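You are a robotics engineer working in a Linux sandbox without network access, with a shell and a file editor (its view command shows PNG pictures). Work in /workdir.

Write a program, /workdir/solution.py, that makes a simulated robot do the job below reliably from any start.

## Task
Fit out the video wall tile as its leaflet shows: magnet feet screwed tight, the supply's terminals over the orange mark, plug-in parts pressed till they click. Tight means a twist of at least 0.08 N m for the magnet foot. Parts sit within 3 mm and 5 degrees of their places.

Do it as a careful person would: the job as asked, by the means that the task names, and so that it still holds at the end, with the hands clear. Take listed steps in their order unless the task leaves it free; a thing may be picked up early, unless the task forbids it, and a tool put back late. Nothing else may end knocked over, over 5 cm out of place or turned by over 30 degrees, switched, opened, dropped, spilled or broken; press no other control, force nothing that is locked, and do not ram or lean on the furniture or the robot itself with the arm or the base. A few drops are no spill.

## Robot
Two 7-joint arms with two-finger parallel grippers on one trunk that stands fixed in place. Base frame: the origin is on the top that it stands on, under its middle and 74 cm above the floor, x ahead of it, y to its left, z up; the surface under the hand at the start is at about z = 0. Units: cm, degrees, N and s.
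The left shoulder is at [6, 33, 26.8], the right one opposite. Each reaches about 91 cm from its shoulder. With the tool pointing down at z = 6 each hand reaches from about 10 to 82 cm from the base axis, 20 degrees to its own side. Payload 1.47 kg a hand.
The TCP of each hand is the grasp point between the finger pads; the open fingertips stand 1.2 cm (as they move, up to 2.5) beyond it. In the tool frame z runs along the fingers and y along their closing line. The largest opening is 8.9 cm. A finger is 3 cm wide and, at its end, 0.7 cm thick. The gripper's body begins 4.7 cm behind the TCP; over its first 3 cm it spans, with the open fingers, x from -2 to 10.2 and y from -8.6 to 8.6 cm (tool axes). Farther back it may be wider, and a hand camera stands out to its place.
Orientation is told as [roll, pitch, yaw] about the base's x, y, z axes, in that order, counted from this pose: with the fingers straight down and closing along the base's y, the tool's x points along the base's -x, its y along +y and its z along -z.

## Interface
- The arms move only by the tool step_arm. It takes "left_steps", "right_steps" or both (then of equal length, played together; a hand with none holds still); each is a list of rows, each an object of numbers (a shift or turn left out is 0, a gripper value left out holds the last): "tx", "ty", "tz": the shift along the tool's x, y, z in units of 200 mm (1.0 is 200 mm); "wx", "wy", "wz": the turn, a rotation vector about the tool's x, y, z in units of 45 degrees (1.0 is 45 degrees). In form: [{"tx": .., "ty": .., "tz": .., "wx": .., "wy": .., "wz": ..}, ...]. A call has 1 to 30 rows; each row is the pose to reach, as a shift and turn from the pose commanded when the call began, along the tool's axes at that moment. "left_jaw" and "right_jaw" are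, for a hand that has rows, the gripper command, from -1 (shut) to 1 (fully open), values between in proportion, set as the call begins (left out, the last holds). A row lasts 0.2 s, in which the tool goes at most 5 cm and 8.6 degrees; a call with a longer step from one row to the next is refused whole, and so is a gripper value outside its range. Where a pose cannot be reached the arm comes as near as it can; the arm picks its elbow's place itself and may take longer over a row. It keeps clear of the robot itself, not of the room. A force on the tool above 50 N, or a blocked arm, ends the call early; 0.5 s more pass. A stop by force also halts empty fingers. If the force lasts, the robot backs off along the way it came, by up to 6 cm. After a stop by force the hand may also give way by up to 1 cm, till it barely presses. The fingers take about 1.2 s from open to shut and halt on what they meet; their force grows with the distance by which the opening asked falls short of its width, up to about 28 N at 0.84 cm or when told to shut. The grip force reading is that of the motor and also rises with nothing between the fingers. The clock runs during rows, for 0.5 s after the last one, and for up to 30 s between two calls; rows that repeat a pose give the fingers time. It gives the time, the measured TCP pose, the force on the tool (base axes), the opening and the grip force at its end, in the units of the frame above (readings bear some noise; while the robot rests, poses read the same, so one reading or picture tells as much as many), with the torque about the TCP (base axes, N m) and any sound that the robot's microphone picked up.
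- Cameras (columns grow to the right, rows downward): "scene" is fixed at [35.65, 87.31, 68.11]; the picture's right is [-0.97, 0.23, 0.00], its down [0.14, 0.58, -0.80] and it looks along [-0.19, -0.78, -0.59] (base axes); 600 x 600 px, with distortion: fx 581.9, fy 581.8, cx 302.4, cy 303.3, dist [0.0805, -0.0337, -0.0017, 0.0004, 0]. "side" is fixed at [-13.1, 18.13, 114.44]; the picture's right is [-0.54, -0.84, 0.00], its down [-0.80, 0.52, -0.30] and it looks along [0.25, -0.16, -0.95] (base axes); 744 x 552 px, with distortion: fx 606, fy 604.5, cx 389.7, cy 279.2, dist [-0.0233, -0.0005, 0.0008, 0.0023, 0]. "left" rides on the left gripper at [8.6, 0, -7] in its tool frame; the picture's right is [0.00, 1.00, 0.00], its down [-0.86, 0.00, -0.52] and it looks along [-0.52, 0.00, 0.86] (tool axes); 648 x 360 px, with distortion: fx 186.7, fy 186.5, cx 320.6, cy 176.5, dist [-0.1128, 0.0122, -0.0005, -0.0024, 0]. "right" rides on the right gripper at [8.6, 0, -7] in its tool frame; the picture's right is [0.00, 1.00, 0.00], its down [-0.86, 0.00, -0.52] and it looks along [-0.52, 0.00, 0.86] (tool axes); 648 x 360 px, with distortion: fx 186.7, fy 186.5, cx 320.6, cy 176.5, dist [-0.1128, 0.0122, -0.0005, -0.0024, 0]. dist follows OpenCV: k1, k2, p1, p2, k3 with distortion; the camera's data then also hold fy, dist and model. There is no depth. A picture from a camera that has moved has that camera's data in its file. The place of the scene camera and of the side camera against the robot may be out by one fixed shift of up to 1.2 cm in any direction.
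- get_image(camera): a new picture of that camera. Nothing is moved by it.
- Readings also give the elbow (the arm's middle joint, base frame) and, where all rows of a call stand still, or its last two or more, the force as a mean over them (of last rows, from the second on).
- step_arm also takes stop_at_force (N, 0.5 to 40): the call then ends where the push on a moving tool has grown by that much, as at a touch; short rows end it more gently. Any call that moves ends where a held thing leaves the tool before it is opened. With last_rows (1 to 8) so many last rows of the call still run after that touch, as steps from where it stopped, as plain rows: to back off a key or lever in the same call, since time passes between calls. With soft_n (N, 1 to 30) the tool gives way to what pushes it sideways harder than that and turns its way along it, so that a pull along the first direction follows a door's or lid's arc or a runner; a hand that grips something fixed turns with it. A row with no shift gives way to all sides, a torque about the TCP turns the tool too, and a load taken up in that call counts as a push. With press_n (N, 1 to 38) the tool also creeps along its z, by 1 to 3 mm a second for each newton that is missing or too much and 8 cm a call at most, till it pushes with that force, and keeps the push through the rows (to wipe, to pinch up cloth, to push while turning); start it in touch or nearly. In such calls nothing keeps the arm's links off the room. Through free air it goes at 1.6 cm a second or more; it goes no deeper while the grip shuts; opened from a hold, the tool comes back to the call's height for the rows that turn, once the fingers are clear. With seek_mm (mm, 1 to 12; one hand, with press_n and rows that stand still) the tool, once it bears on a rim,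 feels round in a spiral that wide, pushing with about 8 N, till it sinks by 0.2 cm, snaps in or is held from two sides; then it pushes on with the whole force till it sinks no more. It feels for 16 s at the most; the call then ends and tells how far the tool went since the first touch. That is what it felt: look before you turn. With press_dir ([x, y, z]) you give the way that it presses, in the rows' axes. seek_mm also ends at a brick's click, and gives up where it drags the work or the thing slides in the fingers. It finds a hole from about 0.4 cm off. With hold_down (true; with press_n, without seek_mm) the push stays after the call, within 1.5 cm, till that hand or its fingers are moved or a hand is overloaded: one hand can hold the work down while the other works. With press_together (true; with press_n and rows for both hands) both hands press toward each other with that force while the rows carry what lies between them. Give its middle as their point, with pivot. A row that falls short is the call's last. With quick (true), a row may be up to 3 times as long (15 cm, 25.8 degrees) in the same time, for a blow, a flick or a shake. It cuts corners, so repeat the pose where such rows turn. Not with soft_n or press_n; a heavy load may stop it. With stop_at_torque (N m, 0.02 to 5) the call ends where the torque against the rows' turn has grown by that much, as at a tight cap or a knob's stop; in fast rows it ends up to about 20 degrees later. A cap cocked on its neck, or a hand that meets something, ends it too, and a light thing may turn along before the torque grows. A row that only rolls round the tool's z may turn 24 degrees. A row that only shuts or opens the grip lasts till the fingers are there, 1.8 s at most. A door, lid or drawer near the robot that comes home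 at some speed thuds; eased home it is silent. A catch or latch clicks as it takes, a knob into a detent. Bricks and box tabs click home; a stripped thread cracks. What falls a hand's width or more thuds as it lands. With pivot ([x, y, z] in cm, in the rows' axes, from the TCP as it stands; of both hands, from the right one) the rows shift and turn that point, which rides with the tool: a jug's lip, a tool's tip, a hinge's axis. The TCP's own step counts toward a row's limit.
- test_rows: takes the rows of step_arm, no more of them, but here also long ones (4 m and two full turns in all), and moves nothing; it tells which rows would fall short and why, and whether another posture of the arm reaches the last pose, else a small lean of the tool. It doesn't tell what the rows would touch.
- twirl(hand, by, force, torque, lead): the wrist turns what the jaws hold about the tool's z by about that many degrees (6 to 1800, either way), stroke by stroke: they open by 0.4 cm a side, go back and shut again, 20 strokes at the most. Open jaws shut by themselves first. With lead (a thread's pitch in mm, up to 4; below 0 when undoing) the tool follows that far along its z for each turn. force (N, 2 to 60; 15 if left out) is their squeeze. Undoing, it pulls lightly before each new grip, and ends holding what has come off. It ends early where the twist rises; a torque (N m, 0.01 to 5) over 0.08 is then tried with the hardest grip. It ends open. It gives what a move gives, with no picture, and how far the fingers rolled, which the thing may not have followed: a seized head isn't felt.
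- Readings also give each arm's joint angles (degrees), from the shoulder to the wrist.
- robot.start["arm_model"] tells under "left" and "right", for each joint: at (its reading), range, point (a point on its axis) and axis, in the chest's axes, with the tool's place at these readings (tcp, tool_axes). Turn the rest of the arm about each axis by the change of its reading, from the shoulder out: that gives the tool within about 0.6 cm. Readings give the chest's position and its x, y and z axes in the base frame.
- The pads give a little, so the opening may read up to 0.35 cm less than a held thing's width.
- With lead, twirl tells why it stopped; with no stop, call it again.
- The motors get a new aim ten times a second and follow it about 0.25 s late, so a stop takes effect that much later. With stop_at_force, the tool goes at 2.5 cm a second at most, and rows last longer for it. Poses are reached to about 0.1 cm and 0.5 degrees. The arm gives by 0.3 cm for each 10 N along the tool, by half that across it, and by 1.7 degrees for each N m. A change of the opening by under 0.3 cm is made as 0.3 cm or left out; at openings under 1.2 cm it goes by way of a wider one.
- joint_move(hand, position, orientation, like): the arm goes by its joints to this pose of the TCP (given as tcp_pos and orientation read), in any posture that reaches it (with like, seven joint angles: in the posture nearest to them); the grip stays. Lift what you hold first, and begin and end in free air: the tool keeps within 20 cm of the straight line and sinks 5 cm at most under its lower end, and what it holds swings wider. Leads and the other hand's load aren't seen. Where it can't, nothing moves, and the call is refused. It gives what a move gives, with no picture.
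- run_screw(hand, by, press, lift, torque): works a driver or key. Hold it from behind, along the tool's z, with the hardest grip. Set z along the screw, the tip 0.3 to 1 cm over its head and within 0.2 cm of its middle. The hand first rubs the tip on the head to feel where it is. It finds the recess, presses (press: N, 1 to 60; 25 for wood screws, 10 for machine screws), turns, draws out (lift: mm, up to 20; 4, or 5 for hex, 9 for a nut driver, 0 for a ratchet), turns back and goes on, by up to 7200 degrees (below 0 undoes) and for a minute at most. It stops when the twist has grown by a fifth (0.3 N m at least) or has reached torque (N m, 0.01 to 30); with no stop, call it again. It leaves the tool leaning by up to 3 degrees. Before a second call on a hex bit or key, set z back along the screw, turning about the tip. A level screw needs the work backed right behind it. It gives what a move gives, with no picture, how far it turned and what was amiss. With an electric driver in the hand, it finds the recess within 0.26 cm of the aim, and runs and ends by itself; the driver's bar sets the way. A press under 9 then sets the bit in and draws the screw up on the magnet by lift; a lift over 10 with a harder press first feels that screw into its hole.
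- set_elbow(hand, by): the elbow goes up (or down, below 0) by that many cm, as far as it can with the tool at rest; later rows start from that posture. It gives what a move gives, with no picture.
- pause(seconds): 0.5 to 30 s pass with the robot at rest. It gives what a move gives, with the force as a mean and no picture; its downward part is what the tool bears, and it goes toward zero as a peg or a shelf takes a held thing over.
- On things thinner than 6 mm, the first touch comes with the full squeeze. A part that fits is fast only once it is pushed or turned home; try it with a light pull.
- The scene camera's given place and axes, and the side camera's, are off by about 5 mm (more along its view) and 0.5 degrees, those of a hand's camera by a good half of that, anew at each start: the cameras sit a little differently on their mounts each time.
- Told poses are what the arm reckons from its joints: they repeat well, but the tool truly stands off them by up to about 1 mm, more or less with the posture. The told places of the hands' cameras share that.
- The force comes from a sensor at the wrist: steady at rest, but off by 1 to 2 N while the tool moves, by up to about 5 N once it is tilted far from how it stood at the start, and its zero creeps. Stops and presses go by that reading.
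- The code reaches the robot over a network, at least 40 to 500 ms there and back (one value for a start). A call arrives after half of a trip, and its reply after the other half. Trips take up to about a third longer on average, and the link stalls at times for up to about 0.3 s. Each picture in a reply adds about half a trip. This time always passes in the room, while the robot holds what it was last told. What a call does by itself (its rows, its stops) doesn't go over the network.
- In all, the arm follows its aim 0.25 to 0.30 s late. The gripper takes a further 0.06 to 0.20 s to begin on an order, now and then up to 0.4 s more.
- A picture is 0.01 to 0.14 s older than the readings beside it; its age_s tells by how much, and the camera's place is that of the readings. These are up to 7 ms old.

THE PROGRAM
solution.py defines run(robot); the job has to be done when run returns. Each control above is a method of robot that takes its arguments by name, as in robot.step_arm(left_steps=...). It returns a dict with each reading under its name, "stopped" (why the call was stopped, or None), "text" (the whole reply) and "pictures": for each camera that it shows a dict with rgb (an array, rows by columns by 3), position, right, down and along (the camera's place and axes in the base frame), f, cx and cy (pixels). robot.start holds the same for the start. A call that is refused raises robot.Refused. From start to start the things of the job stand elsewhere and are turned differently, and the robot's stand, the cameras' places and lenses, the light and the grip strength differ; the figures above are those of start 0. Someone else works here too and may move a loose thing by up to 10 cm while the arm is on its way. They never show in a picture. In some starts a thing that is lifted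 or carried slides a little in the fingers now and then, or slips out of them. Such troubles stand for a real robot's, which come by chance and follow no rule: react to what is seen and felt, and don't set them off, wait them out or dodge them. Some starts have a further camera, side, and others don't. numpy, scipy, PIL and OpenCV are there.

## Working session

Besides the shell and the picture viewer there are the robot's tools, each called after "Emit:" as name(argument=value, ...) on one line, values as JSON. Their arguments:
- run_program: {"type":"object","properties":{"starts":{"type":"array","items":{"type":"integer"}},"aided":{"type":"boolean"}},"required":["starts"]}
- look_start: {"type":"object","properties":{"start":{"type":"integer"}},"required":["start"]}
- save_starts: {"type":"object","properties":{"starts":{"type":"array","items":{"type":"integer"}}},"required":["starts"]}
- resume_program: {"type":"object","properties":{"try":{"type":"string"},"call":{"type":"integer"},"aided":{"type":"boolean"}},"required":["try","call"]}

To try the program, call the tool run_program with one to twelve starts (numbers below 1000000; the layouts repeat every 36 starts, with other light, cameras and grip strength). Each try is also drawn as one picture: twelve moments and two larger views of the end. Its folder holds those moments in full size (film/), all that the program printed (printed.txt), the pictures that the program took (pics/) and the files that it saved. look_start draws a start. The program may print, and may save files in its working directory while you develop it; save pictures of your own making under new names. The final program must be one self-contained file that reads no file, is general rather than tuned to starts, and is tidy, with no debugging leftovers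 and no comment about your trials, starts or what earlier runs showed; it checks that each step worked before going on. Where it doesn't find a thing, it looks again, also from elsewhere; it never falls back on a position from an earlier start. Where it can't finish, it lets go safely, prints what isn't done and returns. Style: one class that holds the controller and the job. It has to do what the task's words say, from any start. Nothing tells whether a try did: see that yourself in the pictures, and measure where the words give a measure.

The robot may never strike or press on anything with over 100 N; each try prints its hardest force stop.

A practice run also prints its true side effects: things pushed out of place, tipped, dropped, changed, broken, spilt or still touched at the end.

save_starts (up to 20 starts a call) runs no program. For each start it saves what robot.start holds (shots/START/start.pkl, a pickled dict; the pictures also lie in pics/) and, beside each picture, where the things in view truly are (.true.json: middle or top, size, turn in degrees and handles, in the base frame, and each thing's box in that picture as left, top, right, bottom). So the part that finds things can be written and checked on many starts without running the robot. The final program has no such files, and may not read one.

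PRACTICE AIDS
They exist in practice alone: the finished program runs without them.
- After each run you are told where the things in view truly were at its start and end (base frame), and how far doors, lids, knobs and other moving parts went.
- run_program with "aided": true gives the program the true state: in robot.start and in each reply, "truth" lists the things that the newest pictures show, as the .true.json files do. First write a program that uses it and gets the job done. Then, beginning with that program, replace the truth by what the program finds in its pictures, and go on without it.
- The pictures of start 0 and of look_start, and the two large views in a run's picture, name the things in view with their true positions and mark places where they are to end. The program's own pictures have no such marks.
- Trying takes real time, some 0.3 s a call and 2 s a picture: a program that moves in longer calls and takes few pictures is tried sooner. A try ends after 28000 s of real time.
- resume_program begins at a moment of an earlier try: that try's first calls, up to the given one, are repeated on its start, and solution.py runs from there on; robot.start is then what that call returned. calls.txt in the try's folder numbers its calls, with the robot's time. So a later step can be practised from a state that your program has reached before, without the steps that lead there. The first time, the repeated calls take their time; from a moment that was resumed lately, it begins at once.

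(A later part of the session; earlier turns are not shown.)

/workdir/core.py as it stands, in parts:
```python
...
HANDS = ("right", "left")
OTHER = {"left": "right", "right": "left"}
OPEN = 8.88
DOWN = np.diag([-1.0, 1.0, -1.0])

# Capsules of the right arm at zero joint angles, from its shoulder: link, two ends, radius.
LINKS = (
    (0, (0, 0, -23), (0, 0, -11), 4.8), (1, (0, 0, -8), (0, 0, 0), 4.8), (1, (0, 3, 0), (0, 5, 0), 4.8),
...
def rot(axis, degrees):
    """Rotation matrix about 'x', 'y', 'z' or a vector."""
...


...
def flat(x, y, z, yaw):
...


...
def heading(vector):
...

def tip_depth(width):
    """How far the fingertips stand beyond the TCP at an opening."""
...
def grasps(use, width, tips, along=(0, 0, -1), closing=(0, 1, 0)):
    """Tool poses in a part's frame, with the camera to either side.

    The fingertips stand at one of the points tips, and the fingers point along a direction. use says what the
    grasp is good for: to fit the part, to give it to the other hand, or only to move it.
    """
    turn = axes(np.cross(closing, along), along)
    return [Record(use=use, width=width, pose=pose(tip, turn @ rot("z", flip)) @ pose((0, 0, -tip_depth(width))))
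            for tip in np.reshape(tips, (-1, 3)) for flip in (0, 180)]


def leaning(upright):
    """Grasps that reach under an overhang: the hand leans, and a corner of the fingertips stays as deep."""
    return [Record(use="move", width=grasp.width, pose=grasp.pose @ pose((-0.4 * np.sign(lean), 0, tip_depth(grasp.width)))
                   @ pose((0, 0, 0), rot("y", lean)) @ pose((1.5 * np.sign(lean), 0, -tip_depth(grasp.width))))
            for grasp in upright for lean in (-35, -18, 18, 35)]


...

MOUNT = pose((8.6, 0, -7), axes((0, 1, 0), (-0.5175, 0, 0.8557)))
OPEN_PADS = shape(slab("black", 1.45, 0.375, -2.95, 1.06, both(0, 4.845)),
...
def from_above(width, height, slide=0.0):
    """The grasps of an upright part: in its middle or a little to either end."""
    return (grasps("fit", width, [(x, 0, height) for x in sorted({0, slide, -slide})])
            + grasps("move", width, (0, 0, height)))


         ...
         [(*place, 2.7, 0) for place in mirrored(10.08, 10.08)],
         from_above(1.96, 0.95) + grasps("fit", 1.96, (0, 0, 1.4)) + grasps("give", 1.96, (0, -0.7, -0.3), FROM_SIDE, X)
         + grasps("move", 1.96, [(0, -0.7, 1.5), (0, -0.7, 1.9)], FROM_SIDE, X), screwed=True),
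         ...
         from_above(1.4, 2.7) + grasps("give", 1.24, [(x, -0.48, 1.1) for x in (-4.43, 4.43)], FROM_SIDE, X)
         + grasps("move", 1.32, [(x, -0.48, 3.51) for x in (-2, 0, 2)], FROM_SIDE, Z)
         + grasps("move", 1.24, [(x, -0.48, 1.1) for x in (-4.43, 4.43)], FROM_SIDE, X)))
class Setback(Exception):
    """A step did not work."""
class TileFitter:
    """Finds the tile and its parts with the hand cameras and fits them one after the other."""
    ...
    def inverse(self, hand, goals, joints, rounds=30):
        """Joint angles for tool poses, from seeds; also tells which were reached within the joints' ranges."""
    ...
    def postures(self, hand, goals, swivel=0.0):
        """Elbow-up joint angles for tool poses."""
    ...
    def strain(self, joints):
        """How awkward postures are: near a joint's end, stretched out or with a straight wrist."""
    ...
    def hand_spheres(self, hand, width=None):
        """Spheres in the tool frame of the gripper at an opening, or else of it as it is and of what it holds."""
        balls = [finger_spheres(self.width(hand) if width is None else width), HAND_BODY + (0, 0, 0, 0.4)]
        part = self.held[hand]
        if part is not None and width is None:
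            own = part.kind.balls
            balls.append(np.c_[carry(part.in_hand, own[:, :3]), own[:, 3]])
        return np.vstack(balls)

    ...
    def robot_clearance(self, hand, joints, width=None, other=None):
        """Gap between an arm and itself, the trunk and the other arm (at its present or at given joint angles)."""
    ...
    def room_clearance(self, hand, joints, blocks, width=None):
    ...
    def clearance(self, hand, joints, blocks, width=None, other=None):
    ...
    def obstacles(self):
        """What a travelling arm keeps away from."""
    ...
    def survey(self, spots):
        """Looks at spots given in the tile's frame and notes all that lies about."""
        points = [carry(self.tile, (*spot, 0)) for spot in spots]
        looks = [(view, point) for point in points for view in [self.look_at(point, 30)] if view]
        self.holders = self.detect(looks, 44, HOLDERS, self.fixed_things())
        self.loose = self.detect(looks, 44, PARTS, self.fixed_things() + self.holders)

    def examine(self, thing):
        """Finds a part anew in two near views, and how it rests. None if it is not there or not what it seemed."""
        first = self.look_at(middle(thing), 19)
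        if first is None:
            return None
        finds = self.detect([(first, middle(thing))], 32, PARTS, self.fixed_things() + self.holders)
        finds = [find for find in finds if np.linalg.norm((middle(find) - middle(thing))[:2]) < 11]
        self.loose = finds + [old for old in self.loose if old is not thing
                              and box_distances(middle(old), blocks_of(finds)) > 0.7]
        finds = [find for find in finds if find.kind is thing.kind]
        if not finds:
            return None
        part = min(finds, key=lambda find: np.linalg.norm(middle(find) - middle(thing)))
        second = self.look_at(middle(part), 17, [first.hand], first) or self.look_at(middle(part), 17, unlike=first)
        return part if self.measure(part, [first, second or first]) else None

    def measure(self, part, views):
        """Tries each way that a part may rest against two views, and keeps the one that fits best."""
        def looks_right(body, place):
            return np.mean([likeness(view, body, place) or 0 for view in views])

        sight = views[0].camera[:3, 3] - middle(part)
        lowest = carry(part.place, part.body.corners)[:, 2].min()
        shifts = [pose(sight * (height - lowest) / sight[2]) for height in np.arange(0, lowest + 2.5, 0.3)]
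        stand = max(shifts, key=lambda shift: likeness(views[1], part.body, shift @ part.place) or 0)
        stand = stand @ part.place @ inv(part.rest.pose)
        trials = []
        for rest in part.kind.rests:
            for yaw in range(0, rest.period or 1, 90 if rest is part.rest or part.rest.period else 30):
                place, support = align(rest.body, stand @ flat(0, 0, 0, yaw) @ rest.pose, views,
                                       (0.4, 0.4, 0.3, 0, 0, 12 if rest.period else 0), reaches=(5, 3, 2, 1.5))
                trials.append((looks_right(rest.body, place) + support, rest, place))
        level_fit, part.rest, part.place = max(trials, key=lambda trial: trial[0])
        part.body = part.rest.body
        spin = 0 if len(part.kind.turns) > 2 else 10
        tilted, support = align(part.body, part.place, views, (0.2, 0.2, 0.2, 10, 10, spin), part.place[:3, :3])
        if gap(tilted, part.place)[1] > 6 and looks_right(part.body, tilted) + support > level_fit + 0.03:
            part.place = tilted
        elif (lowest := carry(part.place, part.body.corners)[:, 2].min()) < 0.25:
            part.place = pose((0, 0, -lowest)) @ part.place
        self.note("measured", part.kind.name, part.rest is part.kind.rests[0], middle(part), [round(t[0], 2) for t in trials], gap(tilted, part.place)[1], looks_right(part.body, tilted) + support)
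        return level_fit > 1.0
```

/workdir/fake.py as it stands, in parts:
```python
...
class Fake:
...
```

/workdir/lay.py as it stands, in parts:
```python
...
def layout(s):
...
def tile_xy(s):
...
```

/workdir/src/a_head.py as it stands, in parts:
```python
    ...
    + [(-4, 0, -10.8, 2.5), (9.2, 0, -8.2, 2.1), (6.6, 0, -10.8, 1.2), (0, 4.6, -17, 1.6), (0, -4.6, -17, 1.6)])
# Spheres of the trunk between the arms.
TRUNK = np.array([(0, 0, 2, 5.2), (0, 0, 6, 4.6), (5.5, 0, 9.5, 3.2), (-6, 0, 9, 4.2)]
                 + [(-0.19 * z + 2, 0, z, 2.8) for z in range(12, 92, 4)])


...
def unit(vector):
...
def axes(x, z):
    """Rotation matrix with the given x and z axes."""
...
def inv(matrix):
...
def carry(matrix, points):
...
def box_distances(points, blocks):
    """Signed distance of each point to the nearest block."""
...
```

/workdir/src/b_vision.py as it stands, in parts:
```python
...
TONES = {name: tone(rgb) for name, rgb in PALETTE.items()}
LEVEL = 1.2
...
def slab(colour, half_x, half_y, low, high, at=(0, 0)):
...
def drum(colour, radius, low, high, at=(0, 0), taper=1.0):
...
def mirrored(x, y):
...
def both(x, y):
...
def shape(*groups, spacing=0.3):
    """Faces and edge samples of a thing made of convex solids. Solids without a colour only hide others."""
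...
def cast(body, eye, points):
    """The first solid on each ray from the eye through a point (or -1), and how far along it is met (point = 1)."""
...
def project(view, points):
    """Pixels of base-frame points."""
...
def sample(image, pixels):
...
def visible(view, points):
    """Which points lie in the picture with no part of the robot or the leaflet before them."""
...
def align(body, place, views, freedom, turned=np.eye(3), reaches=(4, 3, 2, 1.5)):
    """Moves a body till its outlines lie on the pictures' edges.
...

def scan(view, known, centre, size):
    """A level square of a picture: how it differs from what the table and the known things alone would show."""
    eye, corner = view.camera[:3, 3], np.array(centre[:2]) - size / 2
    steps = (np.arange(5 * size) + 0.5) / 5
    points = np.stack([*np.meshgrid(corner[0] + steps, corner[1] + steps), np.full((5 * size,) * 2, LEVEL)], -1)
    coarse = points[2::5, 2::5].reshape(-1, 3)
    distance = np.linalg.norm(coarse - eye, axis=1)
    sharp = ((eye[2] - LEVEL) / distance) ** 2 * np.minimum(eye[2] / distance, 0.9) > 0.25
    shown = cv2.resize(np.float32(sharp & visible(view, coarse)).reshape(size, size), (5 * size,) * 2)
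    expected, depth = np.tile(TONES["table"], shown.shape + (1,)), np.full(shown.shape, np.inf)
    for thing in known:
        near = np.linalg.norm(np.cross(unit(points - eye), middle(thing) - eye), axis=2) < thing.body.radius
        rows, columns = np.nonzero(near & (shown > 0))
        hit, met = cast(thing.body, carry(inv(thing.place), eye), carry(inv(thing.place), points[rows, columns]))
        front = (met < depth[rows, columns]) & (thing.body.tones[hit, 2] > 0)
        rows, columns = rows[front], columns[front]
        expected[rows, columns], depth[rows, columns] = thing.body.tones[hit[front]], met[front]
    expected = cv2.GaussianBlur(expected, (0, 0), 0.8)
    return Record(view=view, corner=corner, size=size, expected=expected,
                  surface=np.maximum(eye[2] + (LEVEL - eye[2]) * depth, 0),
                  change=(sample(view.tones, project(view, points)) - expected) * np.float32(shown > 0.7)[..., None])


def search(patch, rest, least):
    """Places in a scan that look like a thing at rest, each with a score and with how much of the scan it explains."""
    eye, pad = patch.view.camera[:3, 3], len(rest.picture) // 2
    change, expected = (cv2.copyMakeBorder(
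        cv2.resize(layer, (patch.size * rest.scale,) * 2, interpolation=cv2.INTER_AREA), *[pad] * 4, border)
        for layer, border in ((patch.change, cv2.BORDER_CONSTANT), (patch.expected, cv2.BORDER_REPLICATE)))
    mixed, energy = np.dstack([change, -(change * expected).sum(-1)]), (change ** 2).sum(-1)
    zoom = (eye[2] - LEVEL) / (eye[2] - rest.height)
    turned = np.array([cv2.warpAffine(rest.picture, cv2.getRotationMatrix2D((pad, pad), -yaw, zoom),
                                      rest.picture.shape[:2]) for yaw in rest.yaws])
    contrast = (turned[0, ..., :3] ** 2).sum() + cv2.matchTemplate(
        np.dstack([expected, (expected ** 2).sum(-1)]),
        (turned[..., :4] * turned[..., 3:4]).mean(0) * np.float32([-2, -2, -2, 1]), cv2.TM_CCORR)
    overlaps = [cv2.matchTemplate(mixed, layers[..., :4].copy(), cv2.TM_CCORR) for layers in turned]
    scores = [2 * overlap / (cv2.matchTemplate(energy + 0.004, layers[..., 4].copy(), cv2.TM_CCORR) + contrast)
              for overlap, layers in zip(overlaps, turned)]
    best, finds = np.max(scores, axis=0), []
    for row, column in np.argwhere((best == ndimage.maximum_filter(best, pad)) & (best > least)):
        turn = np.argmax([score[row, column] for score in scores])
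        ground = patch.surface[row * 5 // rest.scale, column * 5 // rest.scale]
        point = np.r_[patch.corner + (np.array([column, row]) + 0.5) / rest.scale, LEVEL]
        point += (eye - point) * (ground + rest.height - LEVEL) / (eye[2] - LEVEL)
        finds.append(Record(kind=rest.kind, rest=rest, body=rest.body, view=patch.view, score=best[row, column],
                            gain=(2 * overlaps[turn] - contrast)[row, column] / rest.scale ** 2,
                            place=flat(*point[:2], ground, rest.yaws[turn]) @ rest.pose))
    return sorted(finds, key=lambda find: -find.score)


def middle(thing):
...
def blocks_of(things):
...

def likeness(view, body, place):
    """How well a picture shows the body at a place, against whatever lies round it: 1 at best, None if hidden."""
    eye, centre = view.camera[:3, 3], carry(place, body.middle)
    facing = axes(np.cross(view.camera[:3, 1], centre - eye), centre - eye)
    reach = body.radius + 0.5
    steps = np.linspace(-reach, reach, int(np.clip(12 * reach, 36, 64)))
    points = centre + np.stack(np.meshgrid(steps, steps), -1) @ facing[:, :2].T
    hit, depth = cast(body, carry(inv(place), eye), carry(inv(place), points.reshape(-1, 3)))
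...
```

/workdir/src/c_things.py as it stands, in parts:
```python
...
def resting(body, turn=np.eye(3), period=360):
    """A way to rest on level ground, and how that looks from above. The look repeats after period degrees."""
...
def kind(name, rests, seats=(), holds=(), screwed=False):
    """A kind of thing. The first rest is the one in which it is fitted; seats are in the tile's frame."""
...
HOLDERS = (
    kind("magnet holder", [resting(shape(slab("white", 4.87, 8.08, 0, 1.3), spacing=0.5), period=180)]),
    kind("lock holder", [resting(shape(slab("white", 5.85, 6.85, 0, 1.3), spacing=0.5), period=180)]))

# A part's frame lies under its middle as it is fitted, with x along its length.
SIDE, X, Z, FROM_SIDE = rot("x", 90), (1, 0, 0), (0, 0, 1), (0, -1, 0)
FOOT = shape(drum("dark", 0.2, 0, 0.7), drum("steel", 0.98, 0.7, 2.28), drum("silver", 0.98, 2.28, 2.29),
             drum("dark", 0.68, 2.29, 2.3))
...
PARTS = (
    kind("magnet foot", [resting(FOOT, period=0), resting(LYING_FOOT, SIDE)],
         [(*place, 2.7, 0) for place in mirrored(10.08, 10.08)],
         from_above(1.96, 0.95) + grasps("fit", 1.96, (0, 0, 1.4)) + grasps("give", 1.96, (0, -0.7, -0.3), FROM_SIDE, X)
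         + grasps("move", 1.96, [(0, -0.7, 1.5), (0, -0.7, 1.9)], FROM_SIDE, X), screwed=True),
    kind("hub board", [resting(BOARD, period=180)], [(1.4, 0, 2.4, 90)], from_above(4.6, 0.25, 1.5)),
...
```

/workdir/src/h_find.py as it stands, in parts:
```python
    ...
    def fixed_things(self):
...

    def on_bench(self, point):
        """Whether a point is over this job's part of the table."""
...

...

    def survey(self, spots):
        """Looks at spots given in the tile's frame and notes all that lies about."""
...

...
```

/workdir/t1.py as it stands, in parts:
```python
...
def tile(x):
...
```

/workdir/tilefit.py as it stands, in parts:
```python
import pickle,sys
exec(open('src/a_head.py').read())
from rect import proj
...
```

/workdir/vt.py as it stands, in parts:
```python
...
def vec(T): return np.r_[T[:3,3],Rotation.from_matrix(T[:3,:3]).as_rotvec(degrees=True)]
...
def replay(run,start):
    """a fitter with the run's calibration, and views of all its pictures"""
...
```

View /workdir/v/a.png

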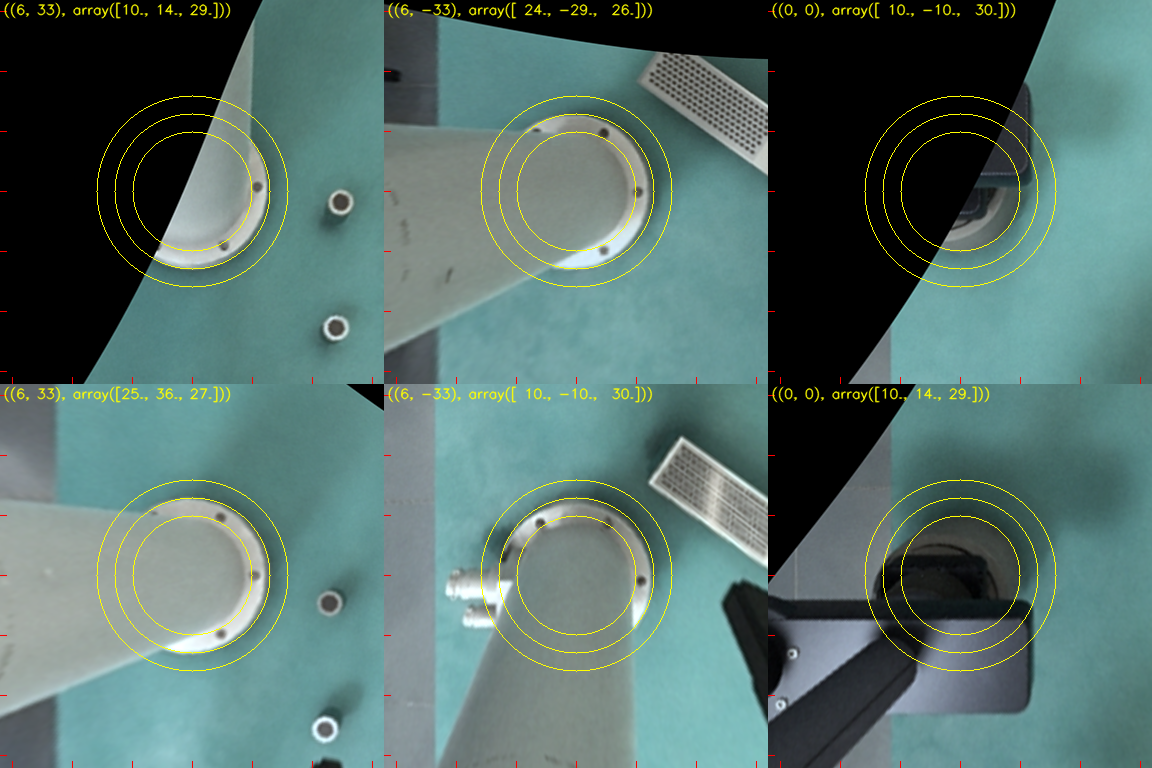

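```bash
cd /workdir && python3 - <<'E'
p='src/b_vision.py'; s=open(p).read()
a=s.index('def scan('); b=s.index('def search(')
s=s[:a]+'''def backdrop(eye, known, points):
    """The tones that the table and the known things would show through some points, and how high they lie."""
    tones, depth = np.tile(TONES["table"], (len(points), 1)), np.full(len(points), np.inf)
    rays = unit(points - eye)
    for thing in known:
        near = np.flatnonzero(np.linalg.norm(np.cross(rays, middle(thing) - eye), axis=1) < thing.body.radius)
        hit, met = cast(thing.body, carry(inv(thing.place), eye), carry(inv(thing.place), points[near]))
        front = (met < depth[near]) & (thing.body.tones[hit, 2] > 0)
        tones[near[front]], depth[near[front]] = thing.body.tones[hit[front]], met[front]
    return tones, np.where(np.isfinite(depth), eye[2] + (points[:, 2] - eye[2]) * np.minimum(depth, 9), 0)


def scan(view, known, centre, size, within=None):
    """A level square of a picture: how it differs from what the table and the known things alone would show."""
    eye, corner = view.camera[:3, 3], np.array(centre[:2]) - size / 2
    steps = (np.arange(5 * size) + 0.5) / 5
    points = np.stack([*np.meshgrid(corner[0] + steps, corner[1] + steps), np.full((5 * size,) * 2, LEVEL)], -1)
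    coarse = points[2::5, 2::5].reshape(-1, 3)
    distance = np.linalg.norm(coarse - eye, axis=1)
    shown = (((eye[2] - LEVEL) / distance) ** 3 > 0.25) & visible(view, coarse) & (within is None or within(coarse))
    shown = cv2.resize(np.float32(shown).reshape(size, size), (5 * size,) * 2) > 0.7
    expected, surface = backdrop(eye, known, points.reshape(-1, 3))
    expected = cv2.GaussianBlur(expected.reshape(points.shape), (0, 0), 0.8)
    return Record(view=view, corner=corner, size=size, expected=expected, surface=surface.reshape(shown.shape),
                  change=(sample(view.tones, project(view, points)) - expected) * shown[..., None])


'''+s[b:]
s=s.replace("contrast = (turned[0, ..., :3] ** 2).sum() + cv2","contrast = (turned[..., :3] ** 2).sum() / len(turned) + cv2")
a=s.index('def likeness(')
s=s[:a]+'''def likeness(view, body, place, known):
    """How well a picture shows the body at a place, and not round it: 1 at best, 0 if it is hidden."""
    eye, centre = view.camera[:3, 3], carry(place, body.middle)
    facing = axes(np.cross(view.camera[:3, 1], centre - eye), centre - eye)
    steps = np.linspace(-1, 1, int(np.clip(14 * body.radius, 36, 64))) * (body.radius + 0.7)
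    grid = centre + np.stack(np.meshgrid(steps, steps), -1) @ facing[:, :2].T
    points = grid.reshape(-1, 3)
    hit, depth = cast(body, carry(inv(place), eye), carry(inv(place), points))
    shown = visible(view, eye + (points - eye) * np.minimum(depth, 1)[:, None])
    away, nearest = ndimage.distance_transform_edt((hit < 0).reshape(grid.shape[:2]), steps[1] - steps[0],
                                                   return_indices=True)
    wanted = body.tones[hit.reshape(away.shape)[tuple(nearest)].ravel()]
    shown &= wanted[:, 2] > 0
    inside, around = shown & (hit >= 0), shown & (away.ravel() > 0.15) & (away.ravel() < 0.8)
    if inside.sum() < 0.35 * (hit >= 0).sum() or around.sum() < 10:
        return 0.0
    seen, ground = sample(view.tones, project(view, grid)).reshape(-1, 3), backdrop(eye, known, points)[0]
    ground += np.median((seen - ground)[around], axis=0)
    seen, wanted = seen - ground, wanted - ground
    contrast = (wanted ** 2).sum(1)
    agreement = np.maximum(2 * (seen * wanted).sum(1) / ((seen ** 2).sum(1) + contrast + 1e-3), 0)
    weight = contrast / (contrast + 0.03) + 1e-6
    return float(np.average(agreement[inside], weights=weight[inside])
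                 * (1 - np.average(agreement[around] ** 2, weights=weight[around])))
'''
open(p,'w').write(s)
p='src/a_head.py'; s=open(p).read()
s=s.replace('''# Spheres of the trunk between the arms.
TRUNK = np.array([(0, 0, 2, 5.2), (0, 0, 6, 4.6), (5.5, 0, 9.5, 3.2), (-6, 0, 9, 4.2)]
                 + [(-0.19 * z + 2, 0, z, 2.8) for z in range(12, 92, 4)])
''','''# Spheres of the trunk, and of the flanges and plugs at the feet of the arms.
TRUNK = np.array([(0, 0, 2, 5.2), (0, 0, 6, 4.6), (5.2, 1.2, 9.5, 3), (5.2, -1.2, 9.5, 3), (-6, 0, 9, 4.2)]
                 + [(-0.19 * z + 2, 0, z, 2.8) for z in range(12, 92, 4)]
                 + [(6 + 5 * np.cos(angle), y + 5 * np.sin(angle), 0, 1.8) for y in (-33, 33)
                    for angle in np.radians(range(0, 360, 20))] + [(-2, y, 2, 3.6) for y in (-34, 32)])
''')
open(p,'w').write(s)
p='src/c_things.py'; s=open(p).read()
s=s.replace('''    kind("magnet holder", [resting(shape(slab("white", 4.87, 8.08, 0, 1.3), spacing=0.5), period=180)]),
    kind("lock holder", [resting(shape(slab("white", 5.85, 6.85, 0, 1.3), spacing=0.5), period=180)]))
''','''    kind("magnet holder", [resting(shape(
        slab("white", 4.87, 8.08, 0, 1.3), drum("dark", 0.3, 1.3, 1.31, mirrored(2.7, 5.57) + mirrored(2.7, 0))), period=180)]),
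    kind("lock holder", [resting(shape(
        slab("white", 5.85, 6.85, 0, 1.3), slab("grey", 1.25, 0.5, 1.3, 1.31, both(-2.58, 3.28)),
        slab("grey", 0.5, 0.5, 1.3, 1.31, both(3.56, 4.4))))]))
''')
open(p,'w').write(s)
p='src/h_find.py'; s=open(p).read()
a=s.index('    def on_bench'); b=s.index('    def survey')
s=s[:a]+'''    def on_bench(self, points):
        """Which points lie over this job's part of the table."""
        local = carry(inv(self.tile), points)
        return (points[:, 0] > -4.8) & (local[:, 0] < 36) & (local[:, 1] > -56) & (local[:, 1] < 52)

    def detect(self, looks, size, kinds, known, least):
        """The things of some kinds in squares of some views. What explains most of a picture is believed first."""
        finds, believed = [], []
        for view, centre in looks:
            patch = scan(view, known, centre, size, self.on_bench)
            finds += [find for made in kinds for rest in made.rests for find in search(patch, rest, 0.42)]
        for find in sorted(finds, key=lambda find: -find.gain):
            ray = middle(find) + np.outer(np.arange(-2, 3, 0.4), unit(find.view.camera[:3, 3] - middle(find)))
            if box_distances(ray, blocks_of(believed)).min() > 0.3:
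                find.place = align(find.body, find.place, [find.view], (0.4, 0.4, 0, 0, 0, 8), reaches=(3, 2, 1.5))[0]
                find.like = likeness(find.view, find.body, find.place, known)
                if find.like > least:
                    believed.append(find)
        return believed

'''+s[b:]
open(p,'w').write(s)
E
cat > t8.py <<'E'
from vt import *
from lay import layout
from collections import defaultdict
SP=[(u,v) for v,us in((-36,(-25,-2,21)),(-12,(-25,)),(12,(-25,)),(36,(-25,-2,21))) for u in us]
G=defaultdict(list);B=defaultdict(list)
for n in (9,24,23,29):
    k,V=replay('013',n); L=layout(n); t0=time.time()
    W=[v for v in V if v.tag=='survey']; P=[carry(k.tile,(*s,0)) for s in SP]
    looks=[(v,min(P,key=lambda p:np.linalg.norm(project(v,p[None])[0]-(320,110)))) for v in W]
    k.holders=k.detect(looks,44,HOLDERS,k.fixed_things(),.6); t1=time.time()
    k.loose=k.detect(looks,44,PARTS,k.fixed_things()+k.holders,float(sys.argv[1]))
    print(n,len(W),'time',round(t1-t0,1),round(time.time()-t1,1),[(f.kind.name[0],round(f.like,2),round(float(f.score),2)) for f in k.holders]); used=[]
    for f in k.loose:
        m=middle(f); t=min(L,key=lambda t:np.linalg.norm(m[:2]-t['centre'][:2])); d=np.linalg.norm(m[:2]-t['centre'][:2])
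        ok=d<1.2 and t['name']==f.kind.name
        if ok: used.append(t)
        (G if ok else B)[f.kind.name,int(f.rest is not f.kind.rests[0])].append((round(f.like,2),round(float(f.score),2),round(float(f.gain),2),n,*carry(inv(k.tile),m)[:2].round().astype(int).tolist()))
    print('   missed',[(t['name'],carry(inv(k.tile),t['centre']).round(1)) for t in L if t not in used and t['name'] in [K.name for K in PARTS]])
for key in sorted(set(G)|set(B)): print(key,len(G[key]),sorted(G[key])[:2],'BAD',len(B[key]),sorted(B[key])[::-1][:3])
E
python3 t8.py .4
```

```text
9 8 time 2.7 15.1 [('l', 0.87, 0.92), ('m', 0.93, 0.94)]
   missed []
24 8 time 2.2 13.4 [('l', 0.91, 0.96), ('m', 0.92, 0.96)]
   missed []
23 8 time 2.0 17.5 [('l', 0.89, 0.95), ('m', 0.91, 0.95)]
   missed [('hub cover', array([  1. , -28.8,   1.5]))]
29 8 time 3.1 12.2 [('l', 0.85, 0.85), ('m', 0.88, 0.94)]
   missed []
('carrying handle', 0) 0 [] BAD 2 [(0.48, 0.76, 4.04, 24, 18, 37), (0.45, 0.83, 31.14, 23, -5, 48)]
('carrying handle', 1) 5 [(0.82, 0.87, 27.21, 9, 18, 25), (0.83, 0.94, 29.67, 29, 20, 33)] BAD 4 [(0.61, 0.59, 1.71, 29, 5, 24), (0.46, 0.75, 8.91, 24, 19, 30), (0.46, 0.61, 0.53, 29, 12, 40)]
('hub board', 0) 4 [(0.74, 0.84, 8.0, 24, -4, -24), (0.81, 0.86, 7.63, 29, -7, -36)] BAD 3 [(0.45, 0.61, -1.1, 9, -29, 31), (0.44, 0.7, 1.0, 24, -34, 3), (0.4, 0.67, 1.33, 24, -28, -28)]
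('hub cover', 0) 3 [(0.9, 0.96, 126.87, 9, 8, -22), (0.9, 0.98, 110.58, 29, 17, -32)] BAD 4 [(0.56, 0.75, 58.01, 24, -6, 49), (0.51, 0.95, 80.53, 23, 3, -29), (0.45, 0.75, 69.63, 29, -5, 48)]
('locating pin', 0) 0 [] BAD 1 [(0.41, 0.74, 0.0, 29, -12, 4)]
('locating pin', 1) 8 [(0.78, 0.87, 1.22, 23, -8, 31), (0.85, 0.78, 2.85, 9, -4, 15)] BAD 4 [(0.53, 0.67, 2.38, 23, 0, -35), (0.52, 0.62, -0.19, 29, -25, 18), (0.45, 0.52, -0.65, 9, -28, 33)]
('magnet foot', 0) 12 [(0.75, 0.7, 0.47, 24, 7, 17), (0.77, 0.81, 0.38, 24, -19, 20)] BAD 39 [(0.6, 0.54, 0.26, 29, 6, 51), (0.56, 0.54, 0.23, 24, 6, 51), (0.56, 0.52, 0.19, 23, 18, 22)]
('magnet foot', 1) 4 [(0.62, 0.71, 0.41, 29, -5, 17), (0.66, 0.6, 0.36, 23, -1, 15)] BAD 73 [(0.7, 0.64, 0.16, 23, -11, 10), (0.69, 0.62, 0.07, 24, -11, -10), (0.68, 0.63, 0.23, 23, -11, -11)]
('power inlet', 0) 4 [(0.76, 0.66, 0.97, 24, 16, -29), (0.78, 0.74, 1.12, 9, 8, -37)] BAD 0 []
('power outlet', 0) 4 [(0.85, 0.88, 0.82, 23, -5, -43), (0.86, 0.8, 1.21, 29, -14, -20)] BAD 3 [(0.44, 0.65, 0.36, 23, -35, 0), (0.44, 0.43, 0.13, 23, 1, 33), (0.4, 0.69, 0.52, 24, -33, -29)]
('power supply', 0) 4 [(0.79, 0.84, 6.74, 23, -18, -17), (0.79, 0.89, 13.02, 24, -18, -28)] BAD 4 [(0.52, 0.67, 5.72, 24, 12, 47), (0.43, 0.78, 12.93, 9, 18, -16), (0.43, 0.56, -4.12, 29, -31, 21)]
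('receiving card', 0) 4 [(0.7, 0.7, 1.31, 29, -1, -22), (0.73, 0.76, 1.47, 24, 4, -45)] BAD 2 [(0.45, 0.42, -1.09, 9, -26, -4), (0.43, 0.43, -1.11, 23, -31, -9)]
('side lock', 0) 1 [(0.83, 0.91, 11.14, 29, 3, 23)] BAD 3 [(0.42, 0.66, 2.58, 23, -2, -25), (0.42, 0.66, 2.11, 23, -1, -33), (0.4, 0.84, 20.73, 23, -10, 48)]
('side lock', 1) 7 [(0.86, 0.95, 11.84, 24, 20, 27), (0.88, 0.93, 13.09, 23, -20, 38)] BAD 2 [(0.46, 0.85, 12.92, 23, -1, 49), (0.42, 0.8, 14.38, 23, -3, 47)]
```

```bash
cd /workdir && python3 - <<'E'
p='src/h_find.py'; s=open(p).read()
s=s.replace('''        return (points[:, 0] > -4.8) & (local[:, 0] < 36) & (local[:, 1] > -56) & (local[:, 1] < 52)
''','''        return ((points[:, 0] > -4.8) & (local[:, 0] < 36) & (local[:, 1] > -56) & (local[:, 1] < 52)
                & (np.abs(local[:, :2]).max(1) > 12.5))
''')
s=s.replace('''                find.like = likeness(find.view, find.body, find.place, known)
                if find.like > least:
''','''                find.like = likeness(find.view, find.body, find.place, known)
                if find.like > least:
''')
s=s.replace("HOLDERS, self.fixed_things())","HOLDERS, self.fixed_things(), 0.65)").replace("44, PARTS, self.fixed_things() + self.holders)","44, PARTS, self.ground_things(), 0.57)").replace("32, PARTS, self.fixed_things() + self.holders)","30, PARTS, self.ground_things(), 0.55)")
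s=s.replace('''    def on_bench''','''    def ground_things(self):
        return self.fixed_things() + self.holders

    def on_bench''')
s=s.replace("np.mean([likeness(view, body, place) or 0 for view in views])","np.mean([likeness(view, body, place, self.ground_things()) for view in views])").replace("key=lambda shift: likeness(views[1], part.body, shift @ part.place) or 0)","key=lambda shift: likeness(views[1], part.body, shift @ part.place, self.ground_things()))")
open(p,'w').write(s)

open('src/i_plan.py','w').write('''
    # ------------------------------------------------------------------ planning

    def surroundings(self, point, without=None):
        """The blocks that a hand at work near a point has to keep off."""
        things = self.ground_things() + [thing for thing in self.loose if thing is not without]
        return self.room() + [item for item in blocks_of(things) if box_distances(point, [item]) < 16]

    def approaches(self, part, place, choices, hands=HANDS):
        """The ways to come down on a part at a place with some grasps, the best first."""
        pairs = [(grasp, turn @ grasp.pose) for grasp in choices for turn in part.kind.turns]
        pairs = [pair for pair in pairs if (place @ pair[1])[2, 2] < -0.78]
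        if not pairs:
            return []
        tools, widths = place @ np.array([pair[1] for pair in pairs]), np.array([pair[0].width for pair in pairs])
        blocks, ways = self.surroundings(place[:3, 3], part), []
        gaps = np.zeros((len(tools), 1 + len(PLAY)))
        for width, (column, play) in itertools.product(set(widths), enumerate((0,) + PLAY)):
            balls, chosen = self.hand_spheres(None, width + play), widths == width
            centres = balls[:, :3] @ tools[chosen, :3, :3].transpose(0, 2, 1) + tools[chosen, None, :3, 3]
            room = np.minimum(box_distances(centres, blocks), centres[..., 2] + 0.7) - balls[:, 3]
            gaps[chosen, column] = np.where((centres[..., 2] - balls[:, 3]).min(1) > 0, room.min(1), -1)
        worth = np.minimum(np.minimum(gaps[:, :1], gaps[:, 1:]), 0.3 * np.array(PLAY))
        free = np.flatnonzero(worth.max(1) > -0.02)
        for hand in hands if len(free) else ():
            low, reached = self.postures(hand, tools[free])
            high, also = self.inverse(hand, tools[free] @ HOVER, low)
            room = np.minimum.reduce([self.robot_clearance(hand, joints, 4, self.home[OTHER[hand]]) for joints in (low, high)]
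                                     + [self.room_clearance(hand, joints, self.room(), 4) for joints in (low, high)])
            cost = (np.maximum(self.strain(low), self.strain(high)) + np.maximum(2.5 - room, 0)
                    + 6 * (0.45 - worth[free].max(1)) + np.degrees(np.arccos(-tools[free, 2, 2].clip(-1, 1))) / 15)
            for row in np.flatnonzero(reached & also & (room > 0.3) & (np.abs(high - low).max(1) < 30)):
                grasp, turned = pairs[free[row]]
                ways.append(Record(hand=hand, grasp=grasp, pose=turned, joints=high[row], cost=cost[row] + grasp.cost,
                                   opening=grasp.width + PLAY[worth[free[row]].argmax()]))
        return sorted(ways, key=lambda way: way.cost)

    def plan(self, part, seats):
        """How to take a part up, and the seat it then goes to, or else the place where it is laid down first."""
        def meant_to(*uses):
            return [grasp for grasp in part.kind.grasps if grasp.use in uses]

        def straight(place):
            plans = [Record(way=way, seat=seat, fit=fit, relay=None, cost=way.cost + fit.cost)
                     for way in self.approaches(part, place, meant_to("fit", "give"))[:60] for seat, fit in fits
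                     if (fit.grasp is way.grasp and fit.hand == way.hand
                         or way.grasp.use == "give" and fit.hand != way.hand)]
            return min(plans, key=lambda plan: plan.cost, default=Record(cost=np.inf))

        fits = list({(id(seat), way.hand, id(way.grasp)): (seat, way) for seat in seats for way in
                     self.approaches(part, self.tile @ seat, meant_to("fit"))[::-1]}.values())
        best, least = straight(part.place), min((fit.cost for _, fit in fits), default=0)
        takes = self.approaches(part, part.place, meant_to("move")) if best.cost > least + 4 else []
        for place in self.free_places(part) if takes else ():
            later = straight(place).cost
            puts = self.approaches(part, place, meant_to("move")) if later < least + 3 else []
            for put in puts:
                way = next((way for way in takes if way.hand == put.hand and np.allclose(way.pose, put.pose)), None)
                if way and way.cost + put.cost + later + 2 < best.cost:
                    best = Record(way=way, relay=place, cost=way.cost + put.cost + later + 2)
            if best.cost < takes[0].cost + least + 4:
                break
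        if np.isinf(best.cost):
            raise Setback("no way to take it to its seat")
        return best

    def free_places(self, part):
        """Poses on the open table where a part may be laid down as it rests now, the handiest first."""
        points = np.array([(x, y, 0.3) for x in range(6, 62, 2) for y in range(-44, 46, 2)])
        points = points[self.on_bench(points)]
        things = self.ground_things() + [thing for thing in self.loose if thing is not part]
        room = np.minimum(box_distances(points, self.room() + blocks_of(things)),
                          (np.linalg.norm(points[:, None] - TRUNK[:, :3], axis=2) - TRUNK[:, 3]).min(1)) - part.body.radius
        reach = sum(np.abs(np.linalg.norm(points[:, :2] - arm.points[0, :2], axis=1) - 42) for arm in self.arms.values())
        cost = np.where(room > 0.5, reach / 10 - np.minimum(room, 5), np.inf)
        for _ in range(6):
            if np.isinf(cost.min()):
                return
            point = points[cost.argmin()]
            cost[np.linalg.norm(points - point, axis=1) < 8] = np.inf
            for yaw in range(0, part.rest.period or 1, 45) if part.rest.period else (0,):
                yield flat(*point[:2], 0, yaw) @ part.rest.pose

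    def meeting(self, giver, fit):
        """Postures in which one hand holds its part out and the other can take it as it is to be fitted."""
        part, taker = self.held[giver], OTHER[giver]
        takes = [part.in_hand @ turn @ fit.grasp.pose for turn in part.kind.turns]
        across = min(abs(take[1, 1]) for take in takes) + 0.05
        takes = [take for take in takes if abs(take[1, 1]) < across]
        toward = 90 if giver == "right" else -90
        turns = [rot("z", toward + yaw) @ rot("y", -lean) @ DOWN @ rot("z", spin)
                 for yaw in range(-60, 61, 20) for lean in (30, 45, 60, 85) for spin in range(0, 360, 90)]
        points = np.array([(x, y, 13) for x in (22, 30, 38, 46) for y in range(-24, 25, 8)])
        over_tile = np.clip(17 - np.abs(carry(inv(self.tile), points)[:, :2]).max(1), 0, 4) / 4
        pairs = [(pose(point, turn) @ pose(-part.in_hand[:3, 3]), take, extra) for turn in turns for take in takes
                 if (turn @ take[:3, 2])[2] < -0.05 for point, extra in zip(points, over_tile + np.abs(points[:, 1]) / 40)]
        pairs = [pairs[index] for index in self.random.permutation(len(pairs))[:700]]
        gives, takes, cost = (np.array(values) for values in zip(*pairs))
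        giving, reached = self.postures(giver, gives)
        taking, also = self.postures(taker, gives @ takes @ STAND_OFF[0])
        closed, near = self.inverse(taker, gives @ takes, taking)
        kept = np.flatnonzero(reached & also & near & (np.abs(closed - taking).max(1) < 25))
        width, blocks = fit.grasp.width + PLAY[0], self.obstacles()
        room = np.minimum.reduce([self.room_clearance(giver, giving[kept], blocks),
                                  self.clearance(taker, taking[kept], blocks, width, giving[kept]),
                                  self.robot_clearance(giver, giving[kept], None, taking[kept]),
                                  self.room_clearance(taker, closed[kept], blocks, width)])
        cost = (cost[kept] + self.strain(giving[kept]) + self.strain(taking[kept]) + self.strain(closed[kept])
                + np.maximum(3 - room, 0) + np.where(room > 1, 0, np.inf))
        return [Record(give=gives[kept[row]], take=takes[kept[row]], giving=giving[kept[row]], taking=taking[kept[row]],
                       cost=cost[row]) for row in np.argsort(cost)[:4] if np.isfinite(cost[row])]
''')
p='src/a_head.py'; s=open(p).read()
s=s.replace('''DOWN = np.diag([-1.0, 1.0, -1.0])
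''','''DOWN = np.diag([-1.0, 1.0, -1.0])
# How much wider than a part the jaws open, as far as there is room.
PLAY = (1.5, 0.9, 0.45)
''')
open(p,'w').write(s)
p='src/c_things.py'; s=open(p).read()
s=s.replace('''MOUNT = pose(''','''# Where a hand waits before it closes in on a part: on the table, and in the other hand.
HOVER = pose((0, 0, -6))
STAND_OFF = (pose((-4, 0, -6)), pose((0.5, 0, -2.5)))
MOUNT = pose(''')
s=s.replace('''    return [Record(use=use, width=width, pose=pose(tip, turn @ rot("z", flip)) @ pose((0, 0, -tip_depth(width))))
            for tip in np.reshape(tips, (-1, 3)) for flip in (0, 180)]''','''    return [Record(use=use, width=width, cost=0.5 * (rank > 0),
                   pose=pose(tip, turn @ rot("z", flip)) @ pose((0, 0, -tip_depth(width))))
            for rank, tip in enumerate(np.reshape(tips, (-1, 3))) for flip in (0, 180)]''')
s=s.replace('''Record(use="move", width=grasp.width, pose=''','''Record(use="move", width=grasp.width, cost=grasp.cost, pose=''')
s=s.replace("for x in sorted({0, slide, -slide})]","for x in dict.fromkeys((0, slide, -slide))]")
s=s.replace('''from_above(1.96, 0.95) + grasps("fit", 1.96, (0, 0, 1.4)) + grasps''','''from_above(1.96, 0.95) + grasps''')
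s=s.replace("[(x, -0.48, 3.51) for x in (-2, 0, 2)]","[(x, -0.48, 3.51) for x in (0, -2, 2)]")
open(p,'w').write(s)
p='src/f_motion.py'; s=open(p).read()
s=s.replace('''        part = self.held[hand]
        if part is not None and width is None:
''','''        part = self.held[hand] if width is None else None
        if part is not None:
''')
open(p,'w').write(s)
E
cat > world.py <<'E'
"""truth layouts as things, for offline planning tests"""
from core import *
from lay import layout,tile_xy
from fake import Fake
K={k.name:k for k in PARTS+HOLDERS}
def thing(t,flip=0):
    k=K[t['name']]; rest=k.rests[int(t['tilt']>45)]
    return k,rest
def world(s,flip=0):
    k=TileFitter(Fake(s)); c=tile_xy(s) if s!=29 else (36.5,-49); k.tile=flat(*c,0,0); k.leaflet=k.tile@pose((16.2,0,0))
    L=layout(s); hs={'lock holder':flat(c[0]+7,c[1]+27,0,0),'magnet holder':flat(c[0]-8,c[1]+27,0,0)}
    if s==23: hs['magnet holder']=flat(c[0]-5.6,c[1]+25.4,0,0)
    if s==29: hs['magnet holder']=flat(c[0]-11.2,c[1]+25.6,0,0); hs['lock holder']=flat(c[0]+4.8,c[1]+25.9,0,0)
    if s==9: hs['magnet holder']=flat(c[0]-6.8,c[1]+26.6,0,0)
    for t in L:
        if t['name']=='lock holder': hs[t['name']]=flat(*t['centre'][:2],0,t['yaw']+90)
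        elif t['name']=='tile leaflet': k.leaflet=flat(*t['centre'][:2],0,t['yaw']+90)@pose((-9.7,0,0))
        elif t['name'] in K and t['name']!='magnet holder':
            kd,rest=thing(t); yaw=YAW(t)
            k.loose.append(Record(kind=kd,rest=rest,body=rest.body,place=flat(*t['centre'][:2],max(t['foot_top_z'][0],0),yaw+180*flip)@rest.pose,like=1,t=t))
    k.holders=[Record(kind=K[n],body=K[n].body,place=p) for n,p in hs.items()]
    return k
def YAW(t): return t['yaw']+(90 if t['name']=='side lock' and t['tilt']<45 else 0)
E
cat > t9.py <<'E'
from vt import *
from lay import layout
SP=[(u,v) for v,us in((-36,(-25,-2,21)),(-12,(-25,)),(12,(-25,)),(36,(-25,-2,21))) for u in us]
for n in (9,23):
    k,V=replay('013',n); L=layout(n)
    W=[v for v in V if v.tag=='survey']; P=[carry(k.tile,(*s,0)) for s in SP]
    looks=[(v,min(P,key=lambda p:np.linalg.norm(project(v,p[None])[0]-(320,110)))) for v in W]
    k.holders=k.detect(looks,44,HOLDERS,k.fixed_things(),.65); k.loose=k.detect(looks,44,PARTS,k.ground_things(),.57); print(len(k.loose),[vec(inv(k.tile)@h.place).round(1) for h in k.holders])
    for f in k.loose:
        m=middle(f); t=min(L,key=lambda t:np.linalg.norm(m[:2]-t['centre'][:2]))
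        if f.rest.period: print(f.kind.name,int(f.rest is not f.kind.rests[0]),round(heading(f.place[:3,0])),t['yaw'],t['tilt'],round(f.like,2),np.linalg.norm(m[:2]-t['centre'][:2]).round(1))
E
python3 t9.py
```

```text
17 [array([ 6.8, 27.3,  0. ,  0. ,  0. , -0.2]), array([-6.8, 26.6,  0. ,  0. ,  0. ,  2.7])]
hub cover 0 -2 -2.0 0 0.9 0.1
carrying handle 1 -64 -63.0 89 0.82 0.1
side lock 1 129 -141.0 90 0.88 0.2
power supply 0 115 115.0 0 0.89 0.1
side lock 1 180 -89.0 90 0.88 0.2
hub board 0 111 -69.0 0 0.81 0.1
locating pin 1 95 9.0 90 0.85 0.0
locating pin 1 120 29.0 90 0.93 0.0
receiving card 0 69 69.0 0 0.75 0.1
magnet foot 1 -102 96.0 0 0.6 5.8
magnet foot 1 2 3.0 90 0.78 0.8
magnet foot 1 92 -12.0 0 0.63 12.8
24 [array([ 6.7, 27.2,  0. ,  0. ,  0. ,  0.2]), array([-5.6, 25.5,  0. ,  0. ,  0. ,  0.3])]
hub cover 0 96 -85.0 0 0.82 0.3
carrying handle 1 -38 -38.0 90 0.86 0.1
side lock 0 94 13.0 0 0.57 19.4
carrying handle 1 -38 -38.0 90 0.87 0.2
side lock 1 -9 81.0 90 0.88 0.3
side lock 1 164 -106.0 90 0.88 0.1
hub board 0 66 -114.0 0 0.81 0.2
power supply 0 -81 -81.0 0 0.79 0.2
receiving card 0 98 98.0 0 0.81 0.2
locating pin 1 -178 92.0 90 0.93 0.1
locating pin 1 -52 13.0 0 0.78 0.2
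magnet foot 1 -86 -139.0 0 0.57 10.4
magnet foot 1 -178 -177.0 90 0.66 0.6
magnet foot 1 59 135.0 0 0.61 15.1
magnet foot 1 -90 135.0 0 0.78 9.4
magnet foot 1 91 -114.0 0 0.64 21.2
magnet foot 1 1 27.0 0 0.57 11.1
magnet foot 1 -89 -90.0 0 0.61 15.5
```

```bash
cd /workdir && python3 - <<'E'
p='src/h_find.py'; s=open(p).read()
s=s.replace('''            if box_distances(ray, blocks_of(believed)).min() > 0.3:
''','''            if (box_distances(ray, blocks_of(believed)).min() > 0.3
                    and all(np.linalg.norm(middle(find) - middle(thing)) > 1.5 for thing in believed)):
''')
open(p,'w').write(s)
E
sed -i "s/def YAW.*/def YAW(t): return t['yaw']+(90 if t['name'] in('side lock','locating pin') else 0)/" world.py
cat > t10.py <<'E'
from vt import *
from world import *
from multiprocessing import Pool
def one(a):
    s,flip=a; k=world(s,flip); out=[]; t0=time.time(); relays=0
    for kd in PARTS:
        seats=list(kd.seats)
        for p in [p for p in k.loose if p.kind is kd]:
            try:
                pl=k.plan(p,seats); c=pl.cost
                if pl.relay is not None:
                    relays+=1; note=f"{kd.name[:12]} relay {pl.way.hand[0]} {c:.1f}"; p.place=pl.relay; pl=k.plan(p,seats)
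                    if pl.relay is not None: out.append(note+' AGAIN'); pl.seat=seats[0]
                    elif pl.cost>7 or c>11: out.append(note)
                elif c>6.5: out.append(f"{kd.name[:12]} {pl.way.hand[0]} {pl.way.cost:.1f}+{pl.fit.cost:.1f}")
                seat=pl.seat
            except Setback: out.append(f"**{kd.name} FAIL at {middle(p).round()} {carry(inv(k.tile),middle(p)).round()}"); seat=seats[0]
            seats=[x for x in seats if x is not seat]; k.loose=[x for x in k.loose if x is not p]; k.fitted.append(Record(body=kd.body,place=k.tile@seat))
    return f"{s} f{flip} tile {k.tile[:2,3]} {time.time()-t0:.0f}s relays {relays} "+'; '.join(out)
if __name__=='__main__':
    with Pool(2) as P:
        for r in P.imap(one,eval(sys.argv[1])): print(r,flush=True)
E
OMP_NUM_THREADS=1 OPENBLAS_NUM_THREADS=1 python3 t10.py "[(s,0) for s in range(12)]"
```

```text
0 f0 tile [31.5 -4. ] 8s relays 2 **magnet foot FAIL at [54. 21.  1.] [23. 25.  1.]; **power supply FAIL at [  4. -16.   1.] [-28. -12.   1.]; **locating pin FAIL at [17. 35.  1.] [-14.  39.   1.]; **locating pin FAIL at [11. 24.  1.] [-21.  28.   1.]
1 f0 tile [ 31.5 -24. ] 6s relays 3 **magnet foot FAIL at [26. 17.  1.] [-6. 41.  1.]; **power supply FAIL at [ 28. -46.   1.] [ -4. -22.   1.]; **power outlet FAIL at [ 28. -55.   1.] [ -3. -31.   1.]; **locating pin FAIL at [ 14. -27.   1.] [-18.  -3.   1.]
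2 f0 tile [36.5 -9. ] 8s relays 5 **power supply FAIL at [ 41. -56.   1.] [  4. -47.   1.]; **carrying handle FAIL at [44. 23.  1.] [ 7. 32.  1.]
3 f0 tile [ 36.5 -19. ] 13s relays 7 **power supply FAIL at [ 20. -49.   1.] [-16. -30.   1.]
4 f0 tile [31.5 -9. ] 7s relays 3 **power supply FAIL at [ 26. -34.   1.] [ -5. -25.   1.]; **side lock FAIL at [41.  9.  1.] [10. 18.  1.]
5 f0 tile [ 36.5 -19. ] 7s relays 4 **power supply FAIL at [ 40. -59.   1.] [  4. -40.   1.]
6 f0 tile [ 36.5 -29. ] 6s relays 4 **magnet foot FAIL at [41. 15.  1.] [ 5. 44.  1.]; **power supply FAIL at [ 16. -57.   1.] [-20. -28.   1.]
7 f0 tile [36.5 -9. ] 5s relays 2 **power supply FAIL at [ 28. -34.   1.] [ -9. -25.   1.]
8 f0 tile [ 36.5 -14. ] 10s relays 3 **magnet foot FAIL at [58.  8.  1.] [21. 22.  1.]; **power supply FAIL at [ 28. -62.   1.] [ -8. -48.   1.]
9 f0 tile [ 31.5 -34. ] 12s relays 3 **magnet foot FAIL at [26.  2.  1.] [-6. 36.  1.]; **magnet foot FAIL at [32.  7.  1.] [ 1. 41.  1.]; **power supply FAIL at [  6. -56.   1.] [-25. -22.   1.]; **power inlet FAIL at [ 40. -71.   1.] [  8. -37.   1.]; **power outlet FAIL at [ 57. -64.   1.] [ 26. -30.   1.]; **locating pin FAIL at [ 27. -19.   1.] [-4. 15.  1.]
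10 f0 tile [36.5 11. ] 11s relays 7 **power supply FAIL at [ 20. -16.   1.] [-17. -26.   1.]
11 f0 tile [ 36.5 -19. ] 10s relays 5 **power supply FAIL at [ 25. -39.   1.] [-12. -20.   1.]
```

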